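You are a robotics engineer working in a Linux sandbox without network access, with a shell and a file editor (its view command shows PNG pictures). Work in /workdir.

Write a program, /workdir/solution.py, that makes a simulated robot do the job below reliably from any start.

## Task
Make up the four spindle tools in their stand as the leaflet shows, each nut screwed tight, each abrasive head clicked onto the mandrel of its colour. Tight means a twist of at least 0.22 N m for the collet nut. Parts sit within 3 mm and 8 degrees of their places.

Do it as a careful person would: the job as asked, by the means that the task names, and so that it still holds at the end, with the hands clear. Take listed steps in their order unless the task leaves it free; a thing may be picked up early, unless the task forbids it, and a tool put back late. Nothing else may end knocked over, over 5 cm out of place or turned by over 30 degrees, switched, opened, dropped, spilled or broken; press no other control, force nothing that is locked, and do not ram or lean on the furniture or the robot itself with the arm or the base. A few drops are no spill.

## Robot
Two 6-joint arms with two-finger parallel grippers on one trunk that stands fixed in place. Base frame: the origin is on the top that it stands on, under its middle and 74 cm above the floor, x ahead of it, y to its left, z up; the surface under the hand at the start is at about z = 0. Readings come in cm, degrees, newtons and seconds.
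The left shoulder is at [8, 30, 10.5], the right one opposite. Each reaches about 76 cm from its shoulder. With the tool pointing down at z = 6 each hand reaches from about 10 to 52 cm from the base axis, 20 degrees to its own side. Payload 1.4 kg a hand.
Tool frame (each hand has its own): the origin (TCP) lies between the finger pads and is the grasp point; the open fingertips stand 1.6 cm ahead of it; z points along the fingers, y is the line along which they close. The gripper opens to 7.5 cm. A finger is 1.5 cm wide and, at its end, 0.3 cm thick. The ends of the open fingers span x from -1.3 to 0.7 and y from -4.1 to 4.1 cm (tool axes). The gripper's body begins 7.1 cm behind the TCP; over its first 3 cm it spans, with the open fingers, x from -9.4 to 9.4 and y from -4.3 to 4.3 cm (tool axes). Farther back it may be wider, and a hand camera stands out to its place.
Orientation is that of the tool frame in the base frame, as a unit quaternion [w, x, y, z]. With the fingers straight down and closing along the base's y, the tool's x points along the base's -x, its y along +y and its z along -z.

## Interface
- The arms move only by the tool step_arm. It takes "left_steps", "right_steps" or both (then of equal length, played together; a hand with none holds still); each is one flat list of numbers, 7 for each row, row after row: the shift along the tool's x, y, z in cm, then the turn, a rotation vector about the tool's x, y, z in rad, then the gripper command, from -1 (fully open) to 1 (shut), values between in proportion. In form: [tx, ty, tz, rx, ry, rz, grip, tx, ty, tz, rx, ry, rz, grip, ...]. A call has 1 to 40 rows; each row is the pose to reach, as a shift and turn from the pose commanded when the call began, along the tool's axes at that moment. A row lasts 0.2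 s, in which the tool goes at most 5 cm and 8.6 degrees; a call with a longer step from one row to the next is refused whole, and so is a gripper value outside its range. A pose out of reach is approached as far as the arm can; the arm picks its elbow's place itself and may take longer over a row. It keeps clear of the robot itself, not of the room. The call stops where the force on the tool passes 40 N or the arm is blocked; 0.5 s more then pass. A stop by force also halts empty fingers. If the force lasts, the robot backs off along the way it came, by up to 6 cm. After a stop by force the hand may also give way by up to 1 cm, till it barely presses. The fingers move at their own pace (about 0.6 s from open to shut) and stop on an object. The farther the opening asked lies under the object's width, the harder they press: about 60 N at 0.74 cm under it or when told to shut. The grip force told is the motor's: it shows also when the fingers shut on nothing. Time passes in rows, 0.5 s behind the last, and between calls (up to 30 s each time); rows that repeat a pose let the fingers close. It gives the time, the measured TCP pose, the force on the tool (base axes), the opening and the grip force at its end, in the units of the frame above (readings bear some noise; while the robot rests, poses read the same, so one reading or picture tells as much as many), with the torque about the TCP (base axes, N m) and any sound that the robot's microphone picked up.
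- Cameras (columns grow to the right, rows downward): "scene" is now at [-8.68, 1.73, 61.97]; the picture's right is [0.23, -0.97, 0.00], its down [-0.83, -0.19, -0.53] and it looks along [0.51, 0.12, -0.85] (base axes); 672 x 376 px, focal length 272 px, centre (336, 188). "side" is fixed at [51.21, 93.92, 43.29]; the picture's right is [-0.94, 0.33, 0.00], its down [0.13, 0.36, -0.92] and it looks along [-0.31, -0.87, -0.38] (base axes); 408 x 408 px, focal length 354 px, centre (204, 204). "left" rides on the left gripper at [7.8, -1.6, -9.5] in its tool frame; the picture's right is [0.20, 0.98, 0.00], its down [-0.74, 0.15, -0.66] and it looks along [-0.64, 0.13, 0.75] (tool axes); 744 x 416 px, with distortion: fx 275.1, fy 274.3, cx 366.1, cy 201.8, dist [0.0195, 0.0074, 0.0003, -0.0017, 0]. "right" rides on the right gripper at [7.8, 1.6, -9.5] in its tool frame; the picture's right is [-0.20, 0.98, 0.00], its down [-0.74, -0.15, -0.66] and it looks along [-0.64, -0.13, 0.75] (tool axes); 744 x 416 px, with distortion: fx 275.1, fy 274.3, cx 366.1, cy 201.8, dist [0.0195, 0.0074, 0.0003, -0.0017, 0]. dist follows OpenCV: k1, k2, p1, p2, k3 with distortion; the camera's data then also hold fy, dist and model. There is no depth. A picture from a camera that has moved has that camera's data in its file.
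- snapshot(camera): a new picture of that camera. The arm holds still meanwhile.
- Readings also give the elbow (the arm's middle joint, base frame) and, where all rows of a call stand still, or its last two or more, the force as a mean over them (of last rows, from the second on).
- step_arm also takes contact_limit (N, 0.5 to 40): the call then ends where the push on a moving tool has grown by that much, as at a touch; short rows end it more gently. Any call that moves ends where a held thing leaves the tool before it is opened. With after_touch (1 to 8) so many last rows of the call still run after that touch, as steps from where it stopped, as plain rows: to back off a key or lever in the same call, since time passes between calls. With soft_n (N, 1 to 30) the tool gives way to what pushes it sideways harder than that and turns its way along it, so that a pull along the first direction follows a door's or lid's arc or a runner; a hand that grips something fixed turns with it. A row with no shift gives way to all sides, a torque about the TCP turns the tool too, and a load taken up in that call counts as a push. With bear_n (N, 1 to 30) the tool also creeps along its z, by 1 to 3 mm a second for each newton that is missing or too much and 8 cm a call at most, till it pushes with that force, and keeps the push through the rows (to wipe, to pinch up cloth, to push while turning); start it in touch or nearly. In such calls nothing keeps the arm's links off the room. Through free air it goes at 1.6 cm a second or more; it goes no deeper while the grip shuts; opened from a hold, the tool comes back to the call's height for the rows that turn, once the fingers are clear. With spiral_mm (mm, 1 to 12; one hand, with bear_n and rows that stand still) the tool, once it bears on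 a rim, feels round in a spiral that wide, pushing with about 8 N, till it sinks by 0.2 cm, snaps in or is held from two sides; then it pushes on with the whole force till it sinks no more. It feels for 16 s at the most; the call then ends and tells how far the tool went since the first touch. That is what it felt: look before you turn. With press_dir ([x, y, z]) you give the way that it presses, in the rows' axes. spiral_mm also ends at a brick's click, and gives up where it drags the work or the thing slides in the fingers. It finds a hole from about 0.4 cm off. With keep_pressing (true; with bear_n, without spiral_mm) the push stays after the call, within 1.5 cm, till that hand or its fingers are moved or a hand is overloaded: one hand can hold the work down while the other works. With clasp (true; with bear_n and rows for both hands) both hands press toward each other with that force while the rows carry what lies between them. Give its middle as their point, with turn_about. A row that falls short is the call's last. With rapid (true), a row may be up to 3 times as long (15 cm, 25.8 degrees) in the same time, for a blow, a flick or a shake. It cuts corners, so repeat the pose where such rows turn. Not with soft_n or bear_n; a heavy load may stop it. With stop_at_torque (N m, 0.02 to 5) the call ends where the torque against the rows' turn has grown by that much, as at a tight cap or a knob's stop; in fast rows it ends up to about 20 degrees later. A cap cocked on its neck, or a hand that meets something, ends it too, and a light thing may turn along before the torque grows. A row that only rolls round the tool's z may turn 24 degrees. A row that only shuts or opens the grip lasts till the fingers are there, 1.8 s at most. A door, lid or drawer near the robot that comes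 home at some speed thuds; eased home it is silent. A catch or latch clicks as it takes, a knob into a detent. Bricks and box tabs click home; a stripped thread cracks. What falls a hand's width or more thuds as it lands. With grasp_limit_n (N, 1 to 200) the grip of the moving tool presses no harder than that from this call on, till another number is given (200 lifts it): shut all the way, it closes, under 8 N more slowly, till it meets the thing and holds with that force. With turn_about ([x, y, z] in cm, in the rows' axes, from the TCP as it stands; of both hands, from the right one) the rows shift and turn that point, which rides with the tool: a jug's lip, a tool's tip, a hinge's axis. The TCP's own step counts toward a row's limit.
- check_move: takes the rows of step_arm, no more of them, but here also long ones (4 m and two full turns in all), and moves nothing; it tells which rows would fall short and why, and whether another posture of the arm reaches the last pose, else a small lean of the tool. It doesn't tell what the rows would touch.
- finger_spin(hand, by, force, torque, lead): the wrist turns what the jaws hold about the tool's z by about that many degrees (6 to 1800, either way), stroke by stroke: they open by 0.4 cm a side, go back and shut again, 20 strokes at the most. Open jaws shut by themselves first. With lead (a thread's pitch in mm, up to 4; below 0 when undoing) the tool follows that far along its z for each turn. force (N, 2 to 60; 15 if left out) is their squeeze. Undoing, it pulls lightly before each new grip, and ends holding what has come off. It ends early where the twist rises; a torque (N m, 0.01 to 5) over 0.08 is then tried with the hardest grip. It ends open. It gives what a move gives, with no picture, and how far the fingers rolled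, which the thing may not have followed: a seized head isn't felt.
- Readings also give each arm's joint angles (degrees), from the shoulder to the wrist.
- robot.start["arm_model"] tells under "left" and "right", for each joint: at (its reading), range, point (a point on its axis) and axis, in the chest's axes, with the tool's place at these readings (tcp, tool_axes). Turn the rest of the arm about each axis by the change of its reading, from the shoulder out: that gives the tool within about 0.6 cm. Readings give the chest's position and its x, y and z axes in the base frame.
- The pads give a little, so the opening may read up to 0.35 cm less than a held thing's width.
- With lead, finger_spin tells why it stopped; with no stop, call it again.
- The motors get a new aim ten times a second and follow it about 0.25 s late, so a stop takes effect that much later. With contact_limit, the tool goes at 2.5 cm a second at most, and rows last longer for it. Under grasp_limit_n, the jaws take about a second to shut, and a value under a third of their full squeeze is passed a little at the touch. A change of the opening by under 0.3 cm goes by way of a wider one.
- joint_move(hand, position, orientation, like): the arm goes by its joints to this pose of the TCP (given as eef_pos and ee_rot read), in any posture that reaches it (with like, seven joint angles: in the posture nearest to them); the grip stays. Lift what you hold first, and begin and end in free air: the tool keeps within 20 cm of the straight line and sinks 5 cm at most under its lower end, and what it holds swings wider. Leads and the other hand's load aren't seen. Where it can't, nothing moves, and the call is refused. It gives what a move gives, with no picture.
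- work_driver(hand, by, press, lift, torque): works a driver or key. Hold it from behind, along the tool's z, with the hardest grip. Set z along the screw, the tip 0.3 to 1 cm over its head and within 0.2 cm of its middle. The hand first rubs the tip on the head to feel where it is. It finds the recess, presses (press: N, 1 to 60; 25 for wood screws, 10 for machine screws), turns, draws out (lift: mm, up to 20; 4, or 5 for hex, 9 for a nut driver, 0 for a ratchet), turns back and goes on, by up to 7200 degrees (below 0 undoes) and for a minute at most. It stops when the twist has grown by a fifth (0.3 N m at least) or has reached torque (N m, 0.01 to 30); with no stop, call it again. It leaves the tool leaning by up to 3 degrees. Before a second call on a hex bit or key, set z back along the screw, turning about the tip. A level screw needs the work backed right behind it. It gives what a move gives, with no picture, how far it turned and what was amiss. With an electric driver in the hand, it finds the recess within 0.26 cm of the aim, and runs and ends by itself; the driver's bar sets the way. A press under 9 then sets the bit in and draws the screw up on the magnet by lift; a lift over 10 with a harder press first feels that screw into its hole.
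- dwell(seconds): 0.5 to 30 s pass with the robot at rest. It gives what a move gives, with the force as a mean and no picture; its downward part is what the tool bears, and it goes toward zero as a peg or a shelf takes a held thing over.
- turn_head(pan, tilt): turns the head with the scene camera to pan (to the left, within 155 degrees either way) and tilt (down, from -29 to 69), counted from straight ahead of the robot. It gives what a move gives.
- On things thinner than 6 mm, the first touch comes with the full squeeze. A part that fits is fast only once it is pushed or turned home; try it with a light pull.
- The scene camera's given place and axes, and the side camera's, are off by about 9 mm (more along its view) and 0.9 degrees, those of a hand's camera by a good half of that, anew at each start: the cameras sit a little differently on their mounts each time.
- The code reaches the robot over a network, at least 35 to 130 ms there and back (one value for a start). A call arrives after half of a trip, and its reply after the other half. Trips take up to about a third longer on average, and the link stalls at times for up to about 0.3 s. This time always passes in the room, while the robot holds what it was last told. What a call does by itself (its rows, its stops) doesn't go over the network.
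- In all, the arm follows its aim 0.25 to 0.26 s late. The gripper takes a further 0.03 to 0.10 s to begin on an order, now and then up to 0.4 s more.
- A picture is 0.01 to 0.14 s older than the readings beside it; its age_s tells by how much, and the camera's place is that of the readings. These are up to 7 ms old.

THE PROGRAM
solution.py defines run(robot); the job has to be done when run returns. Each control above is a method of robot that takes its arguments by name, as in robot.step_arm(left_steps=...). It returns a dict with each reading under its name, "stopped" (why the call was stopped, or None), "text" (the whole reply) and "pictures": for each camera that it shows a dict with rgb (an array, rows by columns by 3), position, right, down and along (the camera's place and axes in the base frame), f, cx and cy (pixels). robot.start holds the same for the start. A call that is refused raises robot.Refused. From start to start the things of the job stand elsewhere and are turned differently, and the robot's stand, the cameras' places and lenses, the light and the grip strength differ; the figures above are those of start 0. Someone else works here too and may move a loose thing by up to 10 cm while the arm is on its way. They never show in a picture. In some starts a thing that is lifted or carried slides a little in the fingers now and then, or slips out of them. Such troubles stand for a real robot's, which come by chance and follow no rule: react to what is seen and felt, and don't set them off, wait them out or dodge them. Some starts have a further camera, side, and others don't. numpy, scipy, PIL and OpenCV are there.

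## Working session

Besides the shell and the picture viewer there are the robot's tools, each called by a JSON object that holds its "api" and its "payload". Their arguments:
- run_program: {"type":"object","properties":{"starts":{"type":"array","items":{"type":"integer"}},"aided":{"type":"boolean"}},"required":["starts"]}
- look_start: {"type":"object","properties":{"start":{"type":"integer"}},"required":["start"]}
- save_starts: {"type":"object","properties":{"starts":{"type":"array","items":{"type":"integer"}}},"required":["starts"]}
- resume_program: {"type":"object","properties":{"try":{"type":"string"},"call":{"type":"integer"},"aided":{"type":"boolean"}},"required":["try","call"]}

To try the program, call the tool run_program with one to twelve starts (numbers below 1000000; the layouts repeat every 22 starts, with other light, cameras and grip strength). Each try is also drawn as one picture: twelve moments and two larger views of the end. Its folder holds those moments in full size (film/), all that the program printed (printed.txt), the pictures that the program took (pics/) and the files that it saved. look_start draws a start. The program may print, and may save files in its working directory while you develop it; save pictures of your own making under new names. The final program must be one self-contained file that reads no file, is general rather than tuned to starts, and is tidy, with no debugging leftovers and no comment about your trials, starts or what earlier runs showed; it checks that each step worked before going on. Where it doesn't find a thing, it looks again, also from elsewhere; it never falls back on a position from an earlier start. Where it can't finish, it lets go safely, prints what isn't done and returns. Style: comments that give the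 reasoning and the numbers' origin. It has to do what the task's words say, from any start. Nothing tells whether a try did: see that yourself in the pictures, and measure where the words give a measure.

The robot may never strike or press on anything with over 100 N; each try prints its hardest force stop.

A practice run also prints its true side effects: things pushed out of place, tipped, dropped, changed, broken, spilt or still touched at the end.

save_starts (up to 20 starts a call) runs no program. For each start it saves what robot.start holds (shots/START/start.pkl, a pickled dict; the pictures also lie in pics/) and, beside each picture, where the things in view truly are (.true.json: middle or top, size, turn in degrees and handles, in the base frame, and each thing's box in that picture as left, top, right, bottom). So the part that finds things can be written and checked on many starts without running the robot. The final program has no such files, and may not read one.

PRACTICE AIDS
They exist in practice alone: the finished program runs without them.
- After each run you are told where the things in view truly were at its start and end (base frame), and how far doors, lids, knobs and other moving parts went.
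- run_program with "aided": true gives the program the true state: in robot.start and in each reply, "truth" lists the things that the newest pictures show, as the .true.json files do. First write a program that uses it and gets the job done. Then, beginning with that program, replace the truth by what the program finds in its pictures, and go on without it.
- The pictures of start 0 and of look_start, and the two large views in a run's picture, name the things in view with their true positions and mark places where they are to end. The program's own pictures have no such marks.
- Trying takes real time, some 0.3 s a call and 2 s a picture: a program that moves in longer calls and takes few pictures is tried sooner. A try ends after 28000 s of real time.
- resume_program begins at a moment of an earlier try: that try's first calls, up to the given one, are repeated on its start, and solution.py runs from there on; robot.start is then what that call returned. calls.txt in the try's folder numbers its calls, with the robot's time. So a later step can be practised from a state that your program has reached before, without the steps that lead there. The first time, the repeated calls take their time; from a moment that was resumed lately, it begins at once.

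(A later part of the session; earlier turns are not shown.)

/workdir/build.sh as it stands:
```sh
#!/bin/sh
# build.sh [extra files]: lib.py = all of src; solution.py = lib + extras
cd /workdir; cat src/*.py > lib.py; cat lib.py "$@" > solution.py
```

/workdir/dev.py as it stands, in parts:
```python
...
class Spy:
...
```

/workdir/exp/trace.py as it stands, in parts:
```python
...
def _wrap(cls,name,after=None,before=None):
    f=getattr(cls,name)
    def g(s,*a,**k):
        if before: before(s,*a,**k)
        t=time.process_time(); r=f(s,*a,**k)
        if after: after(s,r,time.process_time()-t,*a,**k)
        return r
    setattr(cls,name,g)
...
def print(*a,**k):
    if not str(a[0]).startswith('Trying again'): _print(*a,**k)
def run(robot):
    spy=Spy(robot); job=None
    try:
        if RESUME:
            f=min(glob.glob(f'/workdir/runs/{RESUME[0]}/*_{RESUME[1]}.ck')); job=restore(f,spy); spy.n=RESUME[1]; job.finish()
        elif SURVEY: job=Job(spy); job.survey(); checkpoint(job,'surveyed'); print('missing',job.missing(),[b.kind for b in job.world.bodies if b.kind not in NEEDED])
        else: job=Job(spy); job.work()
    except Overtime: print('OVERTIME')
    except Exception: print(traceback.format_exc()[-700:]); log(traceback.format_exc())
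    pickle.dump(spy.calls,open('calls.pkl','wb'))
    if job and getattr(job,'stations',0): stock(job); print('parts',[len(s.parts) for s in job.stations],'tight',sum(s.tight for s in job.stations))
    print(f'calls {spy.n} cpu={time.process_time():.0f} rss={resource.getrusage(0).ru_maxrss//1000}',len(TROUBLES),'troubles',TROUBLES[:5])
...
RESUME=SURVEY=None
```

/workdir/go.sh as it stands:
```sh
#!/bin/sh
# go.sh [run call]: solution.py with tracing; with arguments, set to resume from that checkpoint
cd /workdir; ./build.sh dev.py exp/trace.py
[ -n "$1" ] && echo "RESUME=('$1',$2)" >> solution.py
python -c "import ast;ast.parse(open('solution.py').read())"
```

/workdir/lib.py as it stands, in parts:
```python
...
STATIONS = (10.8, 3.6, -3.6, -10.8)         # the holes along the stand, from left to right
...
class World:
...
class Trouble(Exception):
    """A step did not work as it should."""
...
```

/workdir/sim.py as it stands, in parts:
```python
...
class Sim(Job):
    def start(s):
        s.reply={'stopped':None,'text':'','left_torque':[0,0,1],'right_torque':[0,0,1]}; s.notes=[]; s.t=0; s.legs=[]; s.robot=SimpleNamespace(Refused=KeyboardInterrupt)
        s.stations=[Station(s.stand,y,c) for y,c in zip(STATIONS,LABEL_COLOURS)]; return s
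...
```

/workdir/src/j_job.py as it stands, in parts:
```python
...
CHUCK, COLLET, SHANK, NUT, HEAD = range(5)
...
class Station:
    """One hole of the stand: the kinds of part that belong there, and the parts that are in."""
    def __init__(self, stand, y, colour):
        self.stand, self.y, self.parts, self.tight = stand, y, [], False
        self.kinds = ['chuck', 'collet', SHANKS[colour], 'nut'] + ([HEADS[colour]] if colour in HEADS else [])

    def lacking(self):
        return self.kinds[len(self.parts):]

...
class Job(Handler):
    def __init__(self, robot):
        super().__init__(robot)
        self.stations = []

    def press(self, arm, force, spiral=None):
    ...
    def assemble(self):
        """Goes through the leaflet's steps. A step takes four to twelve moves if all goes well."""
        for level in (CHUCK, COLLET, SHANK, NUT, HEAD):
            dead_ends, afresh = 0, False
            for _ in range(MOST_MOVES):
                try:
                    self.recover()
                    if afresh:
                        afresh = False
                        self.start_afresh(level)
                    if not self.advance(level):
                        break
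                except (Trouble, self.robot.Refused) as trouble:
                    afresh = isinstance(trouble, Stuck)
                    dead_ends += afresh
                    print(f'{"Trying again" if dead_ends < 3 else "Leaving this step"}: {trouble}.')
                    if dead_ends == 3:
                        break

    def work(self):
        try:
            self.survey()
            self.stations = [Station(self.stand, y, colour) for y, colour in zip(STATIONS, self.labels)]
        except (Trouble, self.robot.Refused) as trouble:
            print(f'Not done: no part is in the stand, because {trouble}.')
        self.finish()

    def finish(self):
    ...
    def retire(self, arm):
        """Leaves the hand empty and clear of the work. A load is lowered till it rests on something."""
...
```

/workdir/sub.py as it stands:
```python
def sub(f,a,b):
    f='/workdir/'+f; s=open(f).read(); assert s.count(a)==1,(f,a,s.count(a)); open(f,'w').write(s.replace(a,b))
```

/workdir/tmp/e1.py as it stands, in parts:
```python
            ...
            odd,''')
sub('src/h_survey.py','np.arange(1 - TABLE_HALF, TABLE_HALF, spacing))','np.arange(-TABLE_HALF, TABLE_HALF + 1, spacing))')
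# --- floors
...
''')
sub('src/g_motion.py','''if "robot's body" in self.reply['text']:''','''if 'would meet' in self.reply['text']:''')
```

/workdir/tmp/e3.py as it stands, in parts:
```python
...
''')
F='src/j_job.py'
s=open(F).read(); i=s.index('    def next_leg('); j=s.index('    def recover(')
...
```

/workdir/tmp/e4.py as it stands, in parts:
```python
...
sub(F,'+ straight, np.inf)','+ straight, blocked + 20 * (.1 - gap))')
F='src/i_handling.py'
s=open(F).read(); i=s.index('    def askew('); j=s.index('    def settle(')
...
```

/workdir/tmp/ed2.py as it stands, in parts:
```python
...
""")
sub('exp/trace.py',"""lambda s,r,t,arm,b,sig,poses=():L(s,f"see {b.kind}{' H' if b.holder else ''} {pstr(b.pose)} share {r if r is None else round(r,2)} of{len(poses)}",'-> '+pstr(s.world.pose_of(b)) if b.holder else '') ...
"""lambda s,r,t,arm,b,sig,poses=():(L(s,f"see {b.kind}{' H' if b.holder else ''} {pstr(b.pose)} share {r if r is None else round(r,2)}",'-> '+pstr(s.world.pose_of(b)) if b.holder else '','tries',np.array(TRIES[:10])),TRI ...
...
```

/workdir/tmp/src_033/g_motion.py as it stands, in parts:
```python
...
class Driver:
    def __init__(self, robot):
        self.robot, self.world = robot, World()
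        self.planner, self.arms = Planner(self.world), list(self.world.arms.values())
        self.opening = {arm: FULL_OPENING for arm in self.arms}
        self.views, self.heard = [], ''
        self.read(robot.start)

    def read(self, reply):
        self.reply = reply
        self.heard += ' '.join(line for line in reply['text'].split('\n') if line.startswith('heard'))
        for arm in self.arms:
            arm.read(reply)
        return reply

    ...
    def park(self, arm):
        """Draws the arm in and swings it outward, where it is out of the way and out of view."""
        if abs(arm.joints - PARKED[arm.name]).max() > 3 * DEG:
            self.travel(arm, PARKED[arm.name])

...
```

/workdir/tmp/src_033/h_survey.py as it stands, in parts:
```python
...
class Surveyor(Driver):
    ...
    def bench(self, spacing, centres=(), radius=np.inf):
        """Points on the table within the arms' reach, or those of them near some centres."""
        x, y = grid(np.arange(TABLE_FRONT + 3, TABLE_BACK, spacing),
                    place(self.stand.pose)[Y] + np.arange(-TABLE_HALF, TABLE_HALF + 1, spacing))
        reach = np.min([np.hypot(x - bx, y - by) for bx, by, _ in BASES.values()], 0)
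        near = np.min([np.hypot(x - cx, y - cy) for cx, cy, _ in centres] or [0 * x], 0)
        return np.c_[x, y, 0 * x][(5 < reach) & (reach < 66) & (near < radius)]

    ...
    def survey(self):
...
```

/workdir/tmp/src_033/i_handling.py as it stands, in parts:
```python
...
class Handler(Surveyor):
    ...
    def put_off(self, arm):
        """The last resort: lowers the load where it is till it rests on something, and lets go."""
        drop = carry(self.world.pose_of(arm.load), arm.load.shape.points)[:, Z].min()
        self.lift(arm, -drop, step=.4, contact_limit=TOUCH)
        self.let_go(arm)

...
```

```bash
cd /workdir && ./lg.sh 034_start67 180 | grep 'INSERT\|TOUCH\|press\|SEATED' | head -14; cat src/f_planning.py
```

```text
  [87] step_arm {'contact_limit': 9} stopped in row 2 (left hand): TOUCH ["stopped in row 2 (left hand): TOUCH"]
[87 t207] INSERT chuck False (32.41,-15.76,5.92) t2.4 y-0.3 seat (32.99,-16.76,1.35) t0.0 y-0.0 w3.13 F[-3.7, 6.4, -7.6] T[0.01, -0.03, -0.05]
[97 t218] INSERT chuck True (32.99,-16.83,1.35) t0.3 y0.1 seat (32.99,-16.76,1.35) t0.0 y-0.0 w3.13 F[-7.0, 9.3, -5.8] T[-0.01, -0.04, 0.0]
[100 t221] SEATED chuck True [-0.01  0.01  0.05] tilt 0.5
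[120 t259] INSERT chuck True (33.06,-23.81,1.40) t0.4 y-179.7 seat (32.99,-23.96,1.35) t0.0 y0.0 w3.09 F[3.7, -1.2, 0.3] T[0.04, 0.14, 0.1]
[123 t262] SEATED chuck True [-0.05 -0.05  0.06] tilt 0.3
[147 t292] INSERT chuck True (33.04,-31.11,1.44) t0.2 y0.3 seat (33.00,-31.14,1.35) t0.0 y0.0 w3.11 F[0.4, 1.3, -0.3] T[-0.05, 0.08, -0.02]
[150 t295] SEATED chuck True [0.01 0.06 0.08] tilt 0.6
# ---------------------------------------------------------------------------------------------
# Planning. The arm is a set of balls; a ball's distance from a convex solid is taken as its
# largest distance from any face's plane, which is never too optimistic.
# ---------------------------------------------------------------------------------------------

FULL_OPENING = 7.5
FAR = 3.                                    # gaps wider than this are all the same
HIGH = np.array([-15, 5, -45, 0]) * DEG     # shoulder to wrist: the hand drawn in, 30 cm up
PARKED = {name: np.r_[np.sign(y) * 60 * DEG, HIGH, 0] for name, (_, y, _) in BASES.items()}
OVERHEAD = 11.                              # clears the tallest loose thing, a chuck on a strip
FINGER_GAPS = (.7, .5, .35)                 # between each open finger and the part, as room allows

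# How high on itself each part is held, how far ahead of the TCP, and how wide it is there.
# The collet is taken by the very tips, which must stay above the chuck that it goes into.
GRIPS = {kind: SimpleNamespace(height=height, depth=depth, width=width)
         for kinds, height, depth, width in (
             (['chuck'], 8.3, .5, 3.2), (['collet'], 2.65, 1.2, 2.38), (['nut'], 1.1, .9, 4.22),
             (['router bit', 'red mandrel', 'blue mandrel', 'yellow mandrel'], 5.8, .6, .98),
             (['flap wheel'], 2.7, .8, 4.36), (['felt bob'], 2.5, .8, 3.2), (['disc pad'], 2.65, .8, 5))
         for kind in kinds}
LEANS, SPINS = np.arange(-136, 140, 4) * DEG, np.arange(0, 360, 10) * DEG
SLANTS = np.array([turn(Y, pitch * DEG) @ turn(X, roll * DEG) @ DOWN            # of a hand over the table
                   for pitch, roll in zip(*grid(range(-60, 50, 10), range(-30, 31, 15)))])


def grasp_of(kind, lean, spin, depth=None):
    """The tool in a part's frame. The fingers close across the part's axis, come from the side
    opposite to spin, and lean away from that axis, the camera's side lowest."""
    grip = GRIPS[kind]
    offset = shift((.1, 0, 0) - np.multiply.outer(grip.depth if depth is None else depth, UP))
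    return shift(UP * grip.height) @ turn(Z, spin) @ turn(Y, -lean) @ DOWN @ offset


def backed_off(tools, distance):
    """The tool moved up as steeply as it can within the plane of its fingers, so that neither
    of them sweeps the part between them."""
    closing = axis_of(tools, Y)
    return shift(np.multiply.outer(distance, unit(UP - closing * closing[..., Z:]))) @ tools


def pinch(shape, grasps):
    """For each grasp, the middle and the width of what lies between the fingers, and by how much
    that width hangs on the hand's aim: a sure grasp is the same 2 mm farther in or out."""
    points = np.vstack([shape.points, probes_of(shape)[0].reshape(-1, 3)[::25]])
    x, y, z = np.moveaxis(carry(inverse(grasps), points), -1, 0)
    inside = np.minimum(np.minimum(1.66 - z, .56 - x), (x - .9 * z + 2.05) / 1.35)  # of a finger's outline
    y = np.where(z > -4.5, y, FULL_OPENING)                 # what would touch the palm does not fit
    low, sure_low = (np.where(inside > margin, y, FAR).min(1) for margin in (-.25, .2))
    high, sure_high = (np.where(inside > margin, y, -FAR).max(1) for margin in (-.25, .2))
    return (low + high) / 2, high - low, (high - sure_high) + (sure_low - low)


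def hand_balls(arm, width):
    """Rows of x, y, z and radius in the tool frame; away from the tips they are padded."""
    balls = []
    for z, back, count, inner, thick in ((1.5, -.6, 3, 0, .32), (.8, -1.3, 4, 0, .42),
                                         (0, -2, 4, 0, .56), (-1, -2.9, 4, 0, .85),
                                         (-2, -3.9, 4, .1, 1.25), (-3.3, -5.4, 4, .2, 1.85),
                                         (-4.6, -8, 5, .3, 2.4), (-5.8, -9.8, 6, .2, 2.75)):
        balls += [(x, side * (width + inner + thick) / 2, z, (thick - inner) / 2) for side in (-1, 1)
                  for x in np.linspace(back + thick / 3, .56 - thick / 3, count)]
    balls += [(x, y, -7.6, 1.7) for x in np.linspace(-8.5, -.4, 5) for y in (-3.1, -1, 1, 3.1)]
    side = place(CAMERA_MOUNTS[arm.name])[Y]
    balls += [(8.5, side, -10.8, 2.1)] + [(x, side * (x + 4) / 12, -11.7, 1.4) for x in (0, 2, 4, 6)]
    return np.array(balls + [(-8, 0, -9.8, 2.3), (-4.4, 0, -11.5, 3.7), (-4.4, 0, -15.5, 3.7)])


LIMB_BALLS = {1: np.array([(0, 0, z, 4.2) for z in (3, 9, 15, 21, 26.4)]),
              2: np.array([(x, 0, 6 * min(x / 6, 1), 4.5) for x in (6, 12, 18, 24.5)]),
              3: np.array([(0, 0, -7, 4.2), (6.7, 0, -6.7, 4.7)])}


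def load_balls(shape, in_hand):
    """Points on a held part's rims."""
    points = shape.points[::2]
    return np.c_[carry(in_hand, points), np.zeros(len(points))]


def landing_tilts(shape, grasps, hand):
    """How a held part is tilted when it meets the table, for each grasp and each slant of the
    hand; infinite where the hand would meet the table first."""
    ups = np.einsum('nij,sj->nsi', grasps[:, :3, :3], SLANTS[:, Z, :3])         # in the part's frame
    tilts, known = np.arccos(ups[..., Z].clip(-1, 1)), np.linspace(0, np.pi, 37)
    lowest = np.interp(tilts, known, (turn(X, known)[:, Z, :3] @ shape.points.T).min(1))
    hand_lowest = (SLANTS[:, Z, :3] @ hand[:, :3].T - hand[:, 3]).min(1)
    gap = (ups * place(grasps)[:, None]).sum(-1) - lowest + hand_lowest
    return np.where(gap > .05, tilts, np.inf)


def gaps(centres, radii, obstacles, floor=0.):
    """The smallest gap, for each row of balls, to the floor and the obstacles."""
    flat, radius = centres.reshape(-1, 3), np.resize(radii, centres.size // 3)
    x, y, z = np.ascontiguousarray(flat.T)
    gap = np.minimum(z - radius - floor, FAR)
    for shape, pose in obstacles:
        corners = carry(pose, shape.points)
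        low, high = corners.min(0) - FAR, corners.max(0) + FAR
        near = np.flatnonzero((y + radius > low[Y]) & (y - radius < high[Y]))
        near = near[(z[near] - radius[near] < high[Z]) & (x[near] + radius[near] > low[X]) &
                    (x[near] - radius[near] < high[X])]
        if len(near):
            local = (flat[near] - place(pose)) @ pose[:3, :3]
            apart = np.min([(local @ s.planes[:, :3].T + s.planes[:, 3]).max(1) for s in shape.solids], 0)
            gap[near] = np.minimum(gap[near], apart - radius[near])
    return gap.reshape(centres.shape[:-1]).min(-1)


def overlap(one, other):
    """Whether the axis of either body runs through the other."""
    def runs_through(a, b):
        axis = carry(a.pose, np.outer((.2, .5, .8), UP * a.shape.height))
        return gaps(axis, 0, [(b.shape, b.pose)], -FAR) < .2
    return runs_through(one, other) or runs_through(other, one)


def self_gap(arm, joints, hand):
    """How far a hand's balls are from where the robot refuses to go; it judges by its readings."""
    frames = shift(BASES[arm.name]) @ chain(joints)
    found = []
    for frame, shape in [(np.eye(4), KEEP_OUT)] + [(frames[:, k], s) for k, s in OWN_LIMBS.items()]:
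        centres = carry(inverse(frame) @ frames[:, 6], hand[:, :3])
        found.append(gaps(centres, hand[:, 3], [(shape, np.eye(4))], -99))
    return np.min(found, 0)


def above(arm, joints):
    """The joints 7 cm straight up, leaning outward as far as the wrist then needs; a list of one or none."""
    tool, across = arm.tool(joints), np.array([np.sin(joints[0]), -np.cos(joints[0]), 0])
    tools = [nudged(tool, np.r_[7 * UP, across * lean * DEG]) for lean in range(0, 41, 5)]
    found = arm.joints_for(np.array(tools))
    return list(found[joint_room(found) > 3 * DEG][:1])


def screened(points, eyes, body):
    """For each eye and point, whether the box round a body lies between them."""
    eyes, points = (carry(inverse(body.pose), p).astype(np.float32) for p in (eyes, points))
    sides = np.float32([body.shape.points.min(0) + .3, body.shape.points.max(0) - .3])
    enter, leave = 0, 1
    for k in (X, Y, Z):
        run = points[:, k] - eyes[:, k, None] + 1e-6
        low, high = ((side[k] - eyes[:, k, None]) / run for side in sides)
        enter, leave = np.maximum(enter, np.minimum(low, high)), np.minimum(leave, np.maximum(low, high))
    return enter < leave


def worth_seeing(points, cameras, near, screens):
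    """How well a hand's camera sees each point from each pose: best from close by and above."""
    local = carry(inverse(cameras), points)
    across, down = (local[..., k] / np.maximum(local[..., Z], .1) for k in (X, Y))
    # The picture spans 1.3 by 0.72 each way; the fingers fill a wedge from its middle down.
    shown = (abs(across) < 1.2) & (abs(down) < .66) & (down < np.maximum(-.2, abs(across) - .7))
    for body in screens:
        shown &= ~screened(points, place(cameras), body)
    distance = norm(local)
    steep = np.clip(2 * (place(cameras)[:, Z:] - points[:, Z]) / distance - .4, 0, 1)
    return (shown * np.minimum(1, near / distance) * steep / (1 + .3 * across**2)).astype(np.float32)


class Planner:
    def __init__(self, world):
        self.world, self.clutter = world, []

    def obstacles(self, arm, without):
        """What an arm may run into: the things, and the other arm. A plan without the other arm
        takes it to be parked."""
        bodies = [b for b in self.world.bodies + self.clutter if b not in without and b.holder is not arm]
        other = self.world.other(arm)
        frames = other.frames(PARKED[other.name] if other in without else other.joints)
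        limbs = [(shape, frames[k]) for k, shape in LIMBS.items()] + [(STALK, frames[6])]
        limbs += [(shape, frames[6] @ shift((0, side * other.width / 2, 0)))
                  for side, shape in FINGERS.items()]
        return [(b.shape, self.world.pose_of(b)) for b in bodies] + [(FOOTINGS, np.eye(4))], limbs

    def clearance(self, arm, joints, width, load=None, without=()):
        """At each row of joints the gap round the arm, and the height of its lowest point.
        The load is a held part's balls."""
        frames, hand = arm.frames(joints), hand_balls(arm, width)
        hand = hand if load is None else np.vstack([hand, load])
        balls = {6: hand, 2: LIMB_BALLS[2], 3: LIMB_BALLS[3]}
        centres = np.concatenate([carry(frames[:, k], b[:, :3]) for k, b in balls.items()], 1)
        radii = np.concatenate([b[:, 3] for b in balls.values()])
        things, limbs = self.obstacles(arm, without)
        # The robot keeps its arms a centimetre farther apart than they are thick.
        gap = np.minimum(gaps(centres, radii, things), gaps(centres, radii + 1, limbs, -99))
        own = self_gap(arm, joints, hand)   # has its margin built in, so it only has to be positive
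        return np.where(own > 0, gap, np.minimum(gap, own)), (centres[..., Z] - radii).min(1)

    def path(self, arm, goal, width):
        """Corners of a free path in joint space: straight if it can be, else by way of height.
        Since things may have been moved, it keeps overhead except near its ends."""
        load = load_balls(arm.load.shape, arm.load.pose) if arm.load else None
        start = arm.joints
        end_gaps, end_lows = self.clearance(arm, np.array([start, goal]), width, load)

        def grade(corners):
            """3 for a roomy path overhead, 2 for a roomy one, 1 for a tight one, 0 if it is blocked."""
            joints = np.vstack([np.linspace(a, b, int(abs(b - a).max() / (2 * DEG)) + 2)
                                for a, b in zip(corners, corners[1:])])
            tips = place(arm.tool(joints))
            off = tips[:, None] - tips[[0, -1]]
            gap, low = self.clearance(arm, joints, width, load)
            # Near its ends a path cannot be asked for more room than the ends have.
            least = end_gaps - .2 * abs(end_gaps) - .05
            tight, roomy = ((gap > (least + growth * norm(off)).min(1).clip(max=most)).all()
                            for growth, most in ((.05, .7), (.2, 2.5)))
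            high = (low > (end_lows - 1 + .5 * norm(off[..., :2])).min(1).clip(max=OVERHEAD)).all()
            return int(tight) + roomy + (roomy and high)

        def raised(joints, part):
            return np.r_[joints[0], joints[1:5] + part * (HIGH - joints[1:5]), joints[5]]

        def escape(joints, towards):
            """Short steps out of a tight corner, each to more room and height and toward the other end."""
            for count in range(8):
                steps = self.world.random.normal(size=(200, 6)) * (1.5 + count) * DEG
                ends = joints + steps
                half, _ = self.clearance(arm, joints + steps / 2, width, load)
                gap, low = self.clearance(arm, ends, width, load)
                room = np.minimum(gap, half + .3) + .15 * low.clip(max=OVERHEAD + 2)
                worth = np.where(joint_room(ends) > 3 * DEG, room - 2 * norm(ends - towards), -np.inf)
                joints = ends[worth.argmax()]
                yield joints

        def length(way):
            return abs(np.diff([start, *way, goal], axis=0)).max(1).sum() + .2 * len(way)

        def best_of(ways):
            best, found = 0, None
            for way in sorted(ways, key=length):
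                graded = grade([start, *way, goal])
                if graded > best:
                    best, found = graded, way + [goal]
                if best == 3:
                    break
            return best, found

        ways = [[]] + [[raised((start + goal) / 2, part)] for part in (.3, .6)]
        outs, ins = ([[], above(arm, end)] + [[raised(end, part)] for part in (.3, .6, 1)] +
                     [above(arm, end) + [raised(end, 1)]] for end in (start, goal))
        best, found = best_of(ways + [out + into[::-1] for out in outs for into in ins])
        for _ in range(3):
            if best < 2:
                outs, ins = ([way[:n] + [raised(way[n - 1], 1)] * high for n in (2, 4, 8) for high in (0, 1)]
                             for way in (list(escape(start, goal)), list(escape(goal, start))))
                ways = [out + into[::-1] for out in [[]] + outs for into in [[]] + ins]
                best, found = max((best, found), best_of(ways), key=lambda b: b[0])
        return found

    def viewpoint(self, arm, points, weights, near, around=None, screens=()):
        """Corners of a path to where the hand's camera sees the most weight of these points, and
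        what each is worth from there. Closer than near is worth no more. If joints are given to
        stay around, the view is sought there."""
        random = self.world.random
        if around is None:
            towards = points[weights > 0] - BASES[arm.name]
            bearings = (np.arctan2(towards[:, Y], towards[:, X]) / DEG).clip(-140, 140)
            low = (max(bearings.min() - 40, -130), -40, -50, -70, -50, -112)
            high = (min(bearings.max() + 40, 130), 70, 60, -5, 50, 112)
            joints, around, hurry = random.uniform(low, high, (12000, 6)) * DEG, arm.joints, .06
        else:
            steps = random.normal(size=(4000, 6)) * (6, 14, 14, 18, 10, 15) - (0, 10, 5, 0, 0, 0)
            joints, hurry = around + steps * DEG, .4
        cameras = arm.tool(joints) @ arm.mount()
        keep = (cameras[:, Z, Z] < -.4) & (place(cameras)[:, Z] > OVERHEAD + 7)
        keep &= joint_room(joints) > 3 * DEG
        joints, cameras = joints[keep], cameras[keep]
        worth = np.vstack([worth_seeing(points, some, near, screens) for some in np.array_split(cameras, 30)])
        best = np.argsort(-worth @ weights * (1 - hurry * abs(joints - around).max(1)))[:600]
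        for batch in np.array_split(best, 6) if len(best) > 5 else ():
            gap, low = self.clearance(arm, joints[batch], FULL_OPENING)
            for k in batch[(gap >= FAR - .5) & (low > OVERHEAD + 1.5)][:2]:
                way = self.path(arm, joints[k], FULL_OPENING)
                if way and worth[k] @ weights > 0:
                    return way, worth[k]
        return None, 0 * weights

    def strain(self, arm, body, tools, rise, width=None, blocked=np.inf):
        """The cost of each pose of the tool round a body, as the hand comes down from a height and
        goes up again: infinite where a joint comes near its stop, and from blocked upward where
        the hand is too near to anything."""
        width = (width or GRIPS[body.kind].width) + 2 * FINGER_GAPS[-1]
        hand, cost = hand_balls(arm, width), np.full(len(tools), np.inf)
        if body.kind in SHANKS.values():    # so thin that the fingertips may brush what it lies on
            tools = shift(UP * .15) @ tools
        able = np.flatnonzero((carry(tools, hand[:, :3])[..., Z] - hand[:, 3]).min(1) > .1)
        joints = arm.joints_for(backed_off(tools[able], np.linspace(0, rise, 3)))
        room = joint_room(joints).min(0) / DEG
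        able, joints, room = able[room > 4], joints[:, room > 4], room[room > 4]
        if len(able):
            gap = self.clearance(arm, joints.reshape(-1, 6), width, without=(body, self.world.other(arm)))[0]
            gap = gap.reshape(3, -1).min(0)
            # An arm that is nearly straight needs large, uncertain joint moves for small steps.
            straight = np.maximum(-joints[..., 2].min(0) / DEG - 35, 0) / 15
            free = 8 / room + .25 / np.clip(gap, .1, 1) + straight
            cost[able] = np.where(gap > .1, free, blocked + 20 * (.1 - gap))
        return cost

    def opening(self, arm, body, joints, width):
        """How far to open the fingers round a body, so that they are as clear of it as of all else."""
        def room(gap):
            without = (body, self.world.other(arm))
            around = self.clearance(arm, joints[None], width + 2 * gap, without=without)[0][0]
            return min(gap, around + .1)
        return width + 2 * max(FINGER_GAPS, key=lambda gap: room(gap) + .1 * gap)
```

```bash
cd /workdir && export OMP_NUM_THREADS=1 && python - <<'EOF'
from sub import sub
sub('src/g_motion.py','''    def __init__(self, robot):
        self.robot, self.world = robot, World()
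''','''    def __init__(self, robot, reply):
        self.robot, self.world = robot, World()
''')
sub('src/g_motion.py','''        self.read(robot.start)
''','''        self.read(reply)
''')
for f in ('src/h_survey.py','src/i_handling.py'):
    sub(f,'''    def __init__(self, robot):
        super().__init__(robot)
''','''    def __init__(self, robot, reply):
        super().__init__(robot, reply)
''')
sub('src/j_job.py','''    def __init__(self, robot):
        super().__init__(robot)
        self.stations = []
''','''    def __init__(self, robot, reply):
        super().__init__(robot, reply)
        self.stations = []
        # A fit or a plan that breaks down numerically raises ValueError; it too is worth a new try.
        self.setbacks = Trouble, robot.Refused, ValueError

    def prepare(self):
        """Surveys the bench. Returns whether that worked."""
        try:
            self.survey()
            self.stations = [Station(self.stand, y, colour) for y, colour in zip(STATIONS, self.labels)]
        except self.setbacks as trouble:
            print(f'The survey failed: {trouble}.')
            self.retire()
        return bool(self.stations)
''')
sub('src/j_job.py','''                except (Trouble, self.robot.Refused) as trouble:
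                    afresh''','''                except self.setbacks as trouble:
                    afresh''')
s=open('src/j_job.py').read()
s=s[:s.index('    def work(self):')]+'''    def retire(self):
        """Leaves the hands empty and clear of the work. A load is lowered till it rests on something."""
        for arm in self.arms:
            try:
                if arm.load:
                    self.put_off(arm)
                self.park(arm)
            except self.setbacks as trouble:
                print(f'The {arm.name} arm is not parked: {trouble}.')

    def report(self):
        if not self.stations:
            print('Not done: no part has been put into the stand.')
        for station in self.stations:
            tool = station.kinds[HEAD if len(station.kinds) > HEAD else SHANK]
            if station.lacking():
                print(f'Not done: the {tool} tool still lacks its {", ".join(station.lacking())}.')
            if len(station.parts) > NUT and not station.tight:
                print(f'Not done: the nut of the {tool} tool is not tight.')


def run(robot):
    job = Job(robot, robot.start)
    if not job.prepare():                   # what a failed survey has learnt may be wrong: begin anew
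        job = Job(robot, job.reply)
        job.prepare()
    job.assemble()
    job.retire()
    job.report()
'''
open('src/j_job.py','w').write(s)
sub('exp/trace.py','''def run(robot):
    spy=Spy(robot); job=None
''','''_run=run; JOBS=[]
_wrap(Job,'prepare',before=lambda s:JOBS.append(s))
def run(robot):
    spy=Spy(robot); job=None
''')
sub('exp/trace.py','spy.n=RESUME[1]; job.finish()','spy.n=RESUME[1]; job.setbacks=(Trouble,robot.Refused); job.assemble(); job.retire(); job.report()')
sub('exp/trace.py','job=Job(spy); job.survey()','job=Job(spy,spy.start); job.survey()')
sub('exp/trace.py','else: job=Job(spy); job.work()','else: _run(spy)')
sub('exp/trace.py',"    pickle.dump(spy.calls","    job=job or (JOBS and JOBS[-1])\n    pickle.dump(spy.calls")
EOF
grep -n "def checkpoint" -A14 dev.py; grep -n "class Spy" -A12 dev.py; grep -n "finish\|\.work()\|assemble\|retire\|setbacks" sim.py dropsim.py realdrops.py; awk 'length>110' src/*.py | wc -l
```

```text
46:def checkpoint(job,name,views=False):
47-    V=job.views; job.views=V if views else []
48-    _P(open(f'{name}_{job.robot.n}.ck','wb')).dump(job); job.views=V; log(f'CHECKPOINT {name} call {job.robot.n} t={job.robot.t:.0f} cpu={time.process_time():.0f}')
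49-def restore(f,robot):
50-    class U(pickle.Unpickler):
51-        def persistent_load(s,k): return robot if k=='robot' else globals()[k[6:]] if k.startswith('class ') else SHAPES[k]
52-    return U(open(f,'rb')).load()
53-def run(robot):
54-    spy=Spy(robot)
55-    try: main(spy)
56-    except Exception: print(traceback.format_exc()[-900:]); log(traceback.format_exc())
57-    pickle.dump(spy.calls,open('calls.pkl','wb')); print(f'calls {spy.n} t={spy.t:.0f} cpu={time.process_time():.0f}')
10:class Spy:
11-    Refused=None
12-    def __init__(s,robot): s.r=robot; s.start=robot.start; s.Refused=robot.Refused; s.n=0; s.t=0; s.t0=time.time(); s.calls=[]
13-    def __getattr__(s,name):
14-        def f(**k):
15-            if s.t>CAP or time.time()-s.t0>3*CAP: raise Overtime()
16-            r=getattr(s.r,name)(**k); s.n+=1; s.t=r.get('t',s.t)
17-            s.calls.append((name,{a:b for a,b in k.items()},{a:b for a,b in r.items() if a!='pictures'}))
18-            if name not in('snapshot','turn_head') and (r['stopped'] or extra(r)): log(f'  [{s.n}] {name}',{a:b for a,b in k.items() if 'steps' not in a},r['stopped'],extra(r))
19-            return r
20-        return f
21-def draw(w,v,s=1.,gamma=.75):
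22-    scene=w.frozen().stage(v); I=cv2.resize((255*(v.rgb[...,::-1]/255.)**gamma).astype(np.uint8),None,fx=s,fy=s,interpolation=cv2.INTER_CUBIC)
sim.py:46:        try: j.finish()
0
```

```bash
cd /workdir && export OMP_NUM_THREADS=1 && python - <<'EOF'
from sub import sub
sub('dev.py',"V=job.views; job.views=V if views else []","V=job.views; job.views=V if views else []; B=vars(job).pop('setbacks',None)")
sub('dev.py',".dump(job); job.views=V;",".dump(job); job.views=V; job.setbacks=B;")
sub('sim.py',"try: j.finish()","try: j.setbacks=(Trouble,); j.assemble(); j.retire(); j.report()")
EOF
cat > exp/fail.py <<'EOF'
def _fail(s,r,t,arm,*a):
    if len(JOBS)==1 and arm.name==('left','right')[len(s.robot.start['pictures'])%2]: raise Trouble('injected')
_wrap(Job,'scan',_fail)
CAP=430
EOF
./go.sh && python replay.py 033_start72 120 && grep -c . tmp/replay/log.txt && grep 'TROUBLE\|INSERT\|survey cpu' tmp/replay/log.txt | cut -c1-120 | head -5; sed -n 1,12p sim.py | cut -c1-150; (python sim.py 3 15 2>&1 | tail -4 | cut -c1-200); ./build.sh dev.py exp/trace.py exp/fail.py && python replay.py 033_start72 70; grep 'TROUBLE' tmp/replay/log.txt | head -3
```

```text
Traceback (most recent call last):
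  File "/workdir/solution.py", line 2566, in run
    try: main(spy)
         ^^^^
NameError: name 'main' is not defined. Did you mean: 'min'?

calls 0 t=0 cpu=0
calls 0 cpu=0 rss=117 0 troubles []
5
"""Offline planning simulator: perfect tracking and perception."""
from rep import *
import time,traceback,lib
class Fail(BaseException): pass
class Sim(Job):
    def start(s):
        s.reply={'stopped':None,'text':'','left_torque':[0,0,1],'right_torque':[0,0,1]}; s.notes=[]; s.t=0; s.legs=[]; s.robot=SimpleNamespace(Refused
        s.stations=[Station(s.stand,y,c) for y,c in zip(STATIONS,LABEL_COLOURS)]; return s
    def rows(s,arm,joints,**o):
        q=np.array(joints); s.t+=.2*len(q)+.8; arm.joints=q[-1]
        if not arm.load and s.opening[arm]>0: arm.width=s.opening[arm]
        g=self_gap(arm,q,hand_balls(arm,arm.width)).min()
3 [4, 5, 5, 5] cpu19 chuL-92~9>(38,36,7)t90:13 chuL52:3 ['S13', 'S13', 'S13', 'S13'] []
15 [4, 5, 5, 5] cpu12  ['S13', 'S13', 'S13', 'S13'] []
Traceback (most recent call last):
  File "/workdir/solution.py", line 2566, in run
    try: main(spy)
         ^^^^
NameError: name 'main' is not defined. Did you mean: 'min'?

calls 0 t=0 cpu=0
calls 0 cpu=0 rss=117 0 troubles []
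```

```bash
cd /workdir && export OMP_NUM_THREADS=1 && sed -i 's/^def run(robot):/def run_main(robot):/' dev.py && ./go.sh && python replay.py 033_start72 120 && grep 'TROUBLE\|INSERT\|survey cpu' tmp/replay/log.txt | cut -c1-120 | head -5; ./build.sh dev.py exp/trace.py exp/fail.py && python replay.py 033_start72 70; grep 'TROUBLE' tmp/replay/log.txt | head -3
```

```text
replayed
[68 t157] survey cpu 54
[86 t220] INSERT chuck True (33.12,13.11,1.41) t0.2 y0.3 seat (33.14,13.29,1.35) t0.0 y0.1 w3.12 F[0.1, 0.0, -0.8] T[0.0
[108 t251] INSERT chuck True (33.27,6.10,1.35) t0.3 y-0.1 seat (33.15,6.08,1.35) t0.0 y0.1 w3.15 F[0.5, -0.1, -1.9] T[0.
The survey failed: injected.
replayed
TROUBLE [0] injected
```

{"api": "run_program", "payload": {"starts": [67,70,72,81]}}

```text
start 67: the program ran to its end; ended at 443 s after 228 calls; force stops 0; side effects: tr collet0 is still touched; tr chuck2 is still touched; picture: runs/035_start67/film.png
truly, at the start (base frame, cm): collet chuck middle [22.0, -21.7, 4.8], turned -40.0 degrees; spring collet middle [56.9, 1.0, 1.7], turned 47.0 degrees; router bit middle [32.5, -59.3, 4.9], turned -90.0 degrees; collet chuck middle [44.6, -19.7, 4.8], turned -56.0 degrees; spring collet middle [33.2, -8.7, 1.1], turned -61.0 degrees; red mandrel middle [32.5, -50.3, 4.6], turned -90.0 degrees; collet chuck middle [51.0, 3.7, 4.8], turned 70.0 degrees; spring collet middle [28.5, 14.5, 1.7], turned -48.0 degrees; blue mandrel middle [32.5, -63.8, 4.6], turned -90.0 degrees; collet chuck middle [37.5, 20.9, 4.8], turned 13.0 degrees; spring collet middle [17.1, -9.3, 1.7], turned 154.0 degrees; yellow mandrel middle [32.5, -54.8, 4.6], turned -90.0 degrees; collet nut middle [7.1, -58.1, 1.2], turned 55.0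 degrees; collet nut middle [28.5, -72.1, 1.2], turned -135.0 degrees; flap wheel middle [41.3, -28.8, 1.9], turned -174.0 degrees; collet nut middle [15.1, -49.5, 1.2], turned -116.0 degrees
truly, at the end (base frame, cm): collet chuck middle [33.1, -38.4, 6.2], turned -91.0 degrees; spring collet middle [33.1, -24.0, 10.9], turned 30.0 degrees; router bit middle [32.5, -59.3, 4.9], turned -90.0 degrees; collet chuck middle [33.1, -31.0, 6.2], turned -90.0 degrees; spring collet middle [33.2, -8.7, 1.1], turned -61.0 degrees; red mandrel middle [32.5, -50.3, 4.6], turned -90.0 degrees; collet chuck middle [33.1, -24.0, 6.2], turned 90.0 degrees; spring collet middle [33.0, -16.8, 10.5], turned -84.0 degrees; blue mandrel middle [32.5, -63.8, 4.6], turned -90.0 degrees; collet chuck middle [33.0, -16.8, 6.2], turned -91.0 degrees; spring collet middle [17.1, -9.3, 1.7], turned 154.0 degrees; yellow mandrel middle [32.5, -54.8, 4.6], turned -90.0 degrees; collet nut middle [7.1, -58.1, 1.2], turned 55.0 degrees; collet nut middle [28.5, -72.1, 1.2], turned -135.0 degrees; flap wheel middle [41.3, -28.8, 1.9], turned -174.0 degrees; felt bob middle [46.5, -38.7, 2.5], turned -161.0 degrees
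The survey failed: injected.
OVERTIME
parts [2, 1, 1, 1] tight 0
calls 228 cpu=84 rss=361 1 troubles ['0:injected']

start 70: the program ran to its end; ended at 431 s after 244 calls; force stops 0; side effects: none; picture: runs/035_start70/film.png
truly, at the start (base frame, cm): collet chuck middle [51.7, 33.1, 4.8], turned -110.0 degrees; spring collet middle [24.6, 26.0, 1.7], turned -162.0 degrees; router bit middle [32.5, -9.3, 4.9], turned -90.0 degrees; collet chuck middle [30.9, 66.2, 4.8], turned 16.0 degrees; spring collet middle [23.3, 66.8, 1.7], turned -113.0 degrees; red mandrel middle [32.5, -0.3, 4.6], turned -90.0 degrees; collet chuck middle [43.5, 22.3, 4.8], turned -133.0 degrees; spring collet middle [46.8, 56.6, 1.7], turned -88.0 degrees; blue mandrel middle [32.5, -13.8, 4.6], turned -90.0 degrees; collet chuck middle [32.9, 40.3, 4.5], turned 113.0 degrees; spring collet middle [8.9, 44.5, 1.7], turned -15.0 degrees; yellow mandrel middle [32.5, -4.8, 4.6], turned -90.0 degrees; collet nut middle [27.6, 15.5, 1.2], turned 131.0 degrees; collet nut middle [46.9, 3.0, 1.2], turned -3.0 degrees; flap wheel middle [13.9, 16.6, 1.9], turned 19.0 degrees; collet nut middle [45.9, -21.9, 1.2], turned -69.0 degrees
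truly, at the end (base frame, cm): collet chuck middle [33.1, 18.9, 6.2], turned -90.0 degrees; spring collet middle [24.6, 26.0, 1.7], turned -162.0 degrees; router bit middle [32.5, -9.3, 4.9], turned -90.0 degrees; collet chuck middle [33.1, 33.2, 6.2], turned -89.0 degrees; spring collet middle [33.1, 33.2, 10.5], turned -165.0 degrees; red mandrel middle [32.5, -0.3, 4.6], turned -90.0 degrees; collet chuck middle [33.0, 11.7, 6.2], turned -90.0 degrees; spring collet middle [33.0, 26.1, 10.5], turned -106.0 degrees; blue mandrel middle [32.5, -13.8, 4.6], turned -90.0 degrees; collet chuck middle [33.0, 26.0, 6.2], turned 91.0 degrees; spring collet middle [33.1, 18.9, 10.5], turned -140.0 degrees; yellow mandrel middle [32.5, -4.8, 4.6], turned -90.0 degrees; collet nut middle [27.6, 15.5, 1.2], turned 131.0 degrees; collet nut middle [46.9, 3.0, 1.2], turned -3.0 degrees; flap wheel middle [13.9, 16.6, 1.9], turned 19.0 degrees; collet nut middle [45.9, -21.9, 1.2], turned -69.0 degrees
The survey failed: injected.
OVERTIME
parts [2, 2, 2, 1] tight 0
calls 244 cpu=83 rss=356 1 troubles ['0:injected']

start 72: the program ran to its end; ended at 431 s after 194 calls; force stops 0; side effects: none; picture: runs/035_start72/film.png
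truly, at the start (base frame, cm): collet chuck middle [24.8, 17.9, 4.8], turned 79.0 degrees; spring collet middle [39.3, 43.8, 1.7], turned -127.0 degrees; router bit middle [32.5, -29.3, 4.9], turned -90.0 degrees; collet chuck middle [49.5, 23.5, 4.8], turned -158.0 degrees; spring collet middle [48.7, 34.1, 1.7], turned -151.0 degrees; red mandrel middle [32.5, -20.3, 4.6], turned -90.0 degrees; collet chuck middle [41.7, 17.8, 4.8], turned 25.0 degrees; spring collet middle [26.7, 8.6, 1.7], turned 175.0 degrees; blue mandrel middle [32.5, -33.8, 4.6], turned -90.0 degrees; collet chuck middle [12.2, 12.2, 4.8], turned 150.0 degrees; spring collet middle [45.9, 41.8, 1.7], turned -64.0 degrees; yellow mandrel middle [32.5, -24.8, 4.6], turned -90.0 degrees; collet nut middle [17.6, -12.7, 1.2], turned -30.0 degrees; collet nut middle [26.3, 0.9, 1.2], turned -58.0 degrees; flap wheel middle [45.3, -6.9, 1.9], turned -8.0 degrees; collet nut middle [23.5, -24.8, 1.2], turned 34.0 degrees
truly, at the end (base frame, cm): collet chuck middle [33.0, 6.0, 6.2], turned 89.0 degrees; spring collet middle [39.3, 43.8, 1.7], turned -127.0 degrees; router bit middle [32.5, -29.3, 4.9], turned -90.0 degrees; collet chuck middle [33.0, 13.3, 6.2], turned 89.0 degrees; spring collet middle [48.7, 34.1, 1.7], turned -151.0 degrees; red mandrel middle [32.5, -20.3, 4.6], turned -90.0 degrees; collet chuck middle [33.0, -1.2, 6.2], turned -90.0 degrees; spring collet middle [26.7, 8.6, 1.7], turned 175.0 degrees; blue mandrel middle [32.5, -33.8, 4.6], turned -90.0 degrees; collet chuck middle [32.9, -8.3, 6.2], turned 90.0 degrees; spring collet middle [45.9, 41.8, 1.7], turned -64.0 degrees; yellow mandrel middle [32.5, -24.8, 4.6], turned -90.0 degrees; collet nut middle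 [17.6, -12.7, 1.2], turned -30.0 degrees; collet nut middle [26.3, 0.9, 1.2], turned -58.0 degrees; flap wheel middle [45.3, -6.9, 1.9], turned -8.0 degrees; collet nut middle [23.5, -24.8, 1.2], turned 34.0 degrees
The survey failed: injected.
OVERTIME
parts [1, 1, 1, 1] tight 0
calls 194 cpu=83 rss=364 1 troubles ['0:injected']

start 81: the program ran to its end; ended at 432 s after 180 calls; force stops 0; side effects: tr chuck1 is still touched; picture: runs/035_start81/film.png
truly, at the start (base frame, cm): collet chuck middle [44.0, 15.7, 4.8], turned 72.0 degrees; spring collet middle [48.4, 29.8, 1.7], turned 109.0 degrees; router bit middle [27.5, -29.3, 4.9], turned -90.0 degrees; collet chuck middle [10.8, 5.2, 4.8], turned -70.0 degrees; spring collet middle [26.4, 43.2, 1.7], turned 126.0 degrees; red mandrel middle [27.5, -20.3, 4.6], turned -90.0 degrees; collet chuck middle [16.1, 34.0, 4.8], turned -75.0 degrees; spring collet middle [19.6, 45.3, 1.7], turned 113.0 degrees; blue mandrel middle [27.5, -33.8, 4.6], turned -90.0 degrees; collet chuck middle [19.6, 23.2, 5.6], turned -176.0 degrees; spring collet middle [28.4, 19.5, 2.1], turned 3.0 degrees; yellow mandrel middle [27.5, -24.8, 4.6], turned -90.0 degrees; collet nut middle [39.7, -11.5, 1.2], turned 166.0 degrees; collet nut middle [5.2, -11.4, 1.2], turned 31.0 degrees; flap wheel middle [45.0, -25.0, 1.9], turned 70.0 degrees; collet nut middle [25.9, -50.2, 1.2], turned 81.0 degrees
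truly, at the end (base frame, cm): collet chuck middle [28.0, -1.2, 6.2], turned 89.0 degrees; spring collet middle [48.4, 29.8, 1.7], turned 109.0 degrees; router bit middle [27.5, -29.3, 4.9], turned -90.0 degrees; collet chuck middle [27.7, -8.3, 12.4], turned -90.0 degrees; spring collet middle [26.4, 43.2, 1.7], turned 126.0 degrees; red mandrel middle [27.5, -20.3, 4.6], turned -90.0 degrees; collet chuck middle [28.0, 13.3, 6.2], turned -87.0 degrees; spring collet middle [19.6, 45.3, 1.7], turned 113.0 degrees; blue mandrel middle [27.5, -33.8, 4.6], turned -90.0 degrees; collet chuck middle [28.0, 6.1, 6.2], turned 89.0 degrees; spring collet middle [28.4, 19.5, 2.1], turned 3.0 degrees; yellow mandrel middle [27.5, -24.8, 4.6], turned -90.0 degrees; collet nut middle [39.7, -11.5, 1.2], turned 166.0 degrees; collet nut middle [5.2, -11.4, 1.2], turned 31.0 degrees; flap wheel middle [45.0, -25.0, 1.9], turned 70.0 degrees; collet nut middle [25.9, -50.2, 1.2], turned 81.0 degrees
The survey failed: injected.
OVERTIME
parts [1, 1, 1, 0] tight 0
calls 180 cpu=75 rss=362 1 troubles ['0:injected']
```

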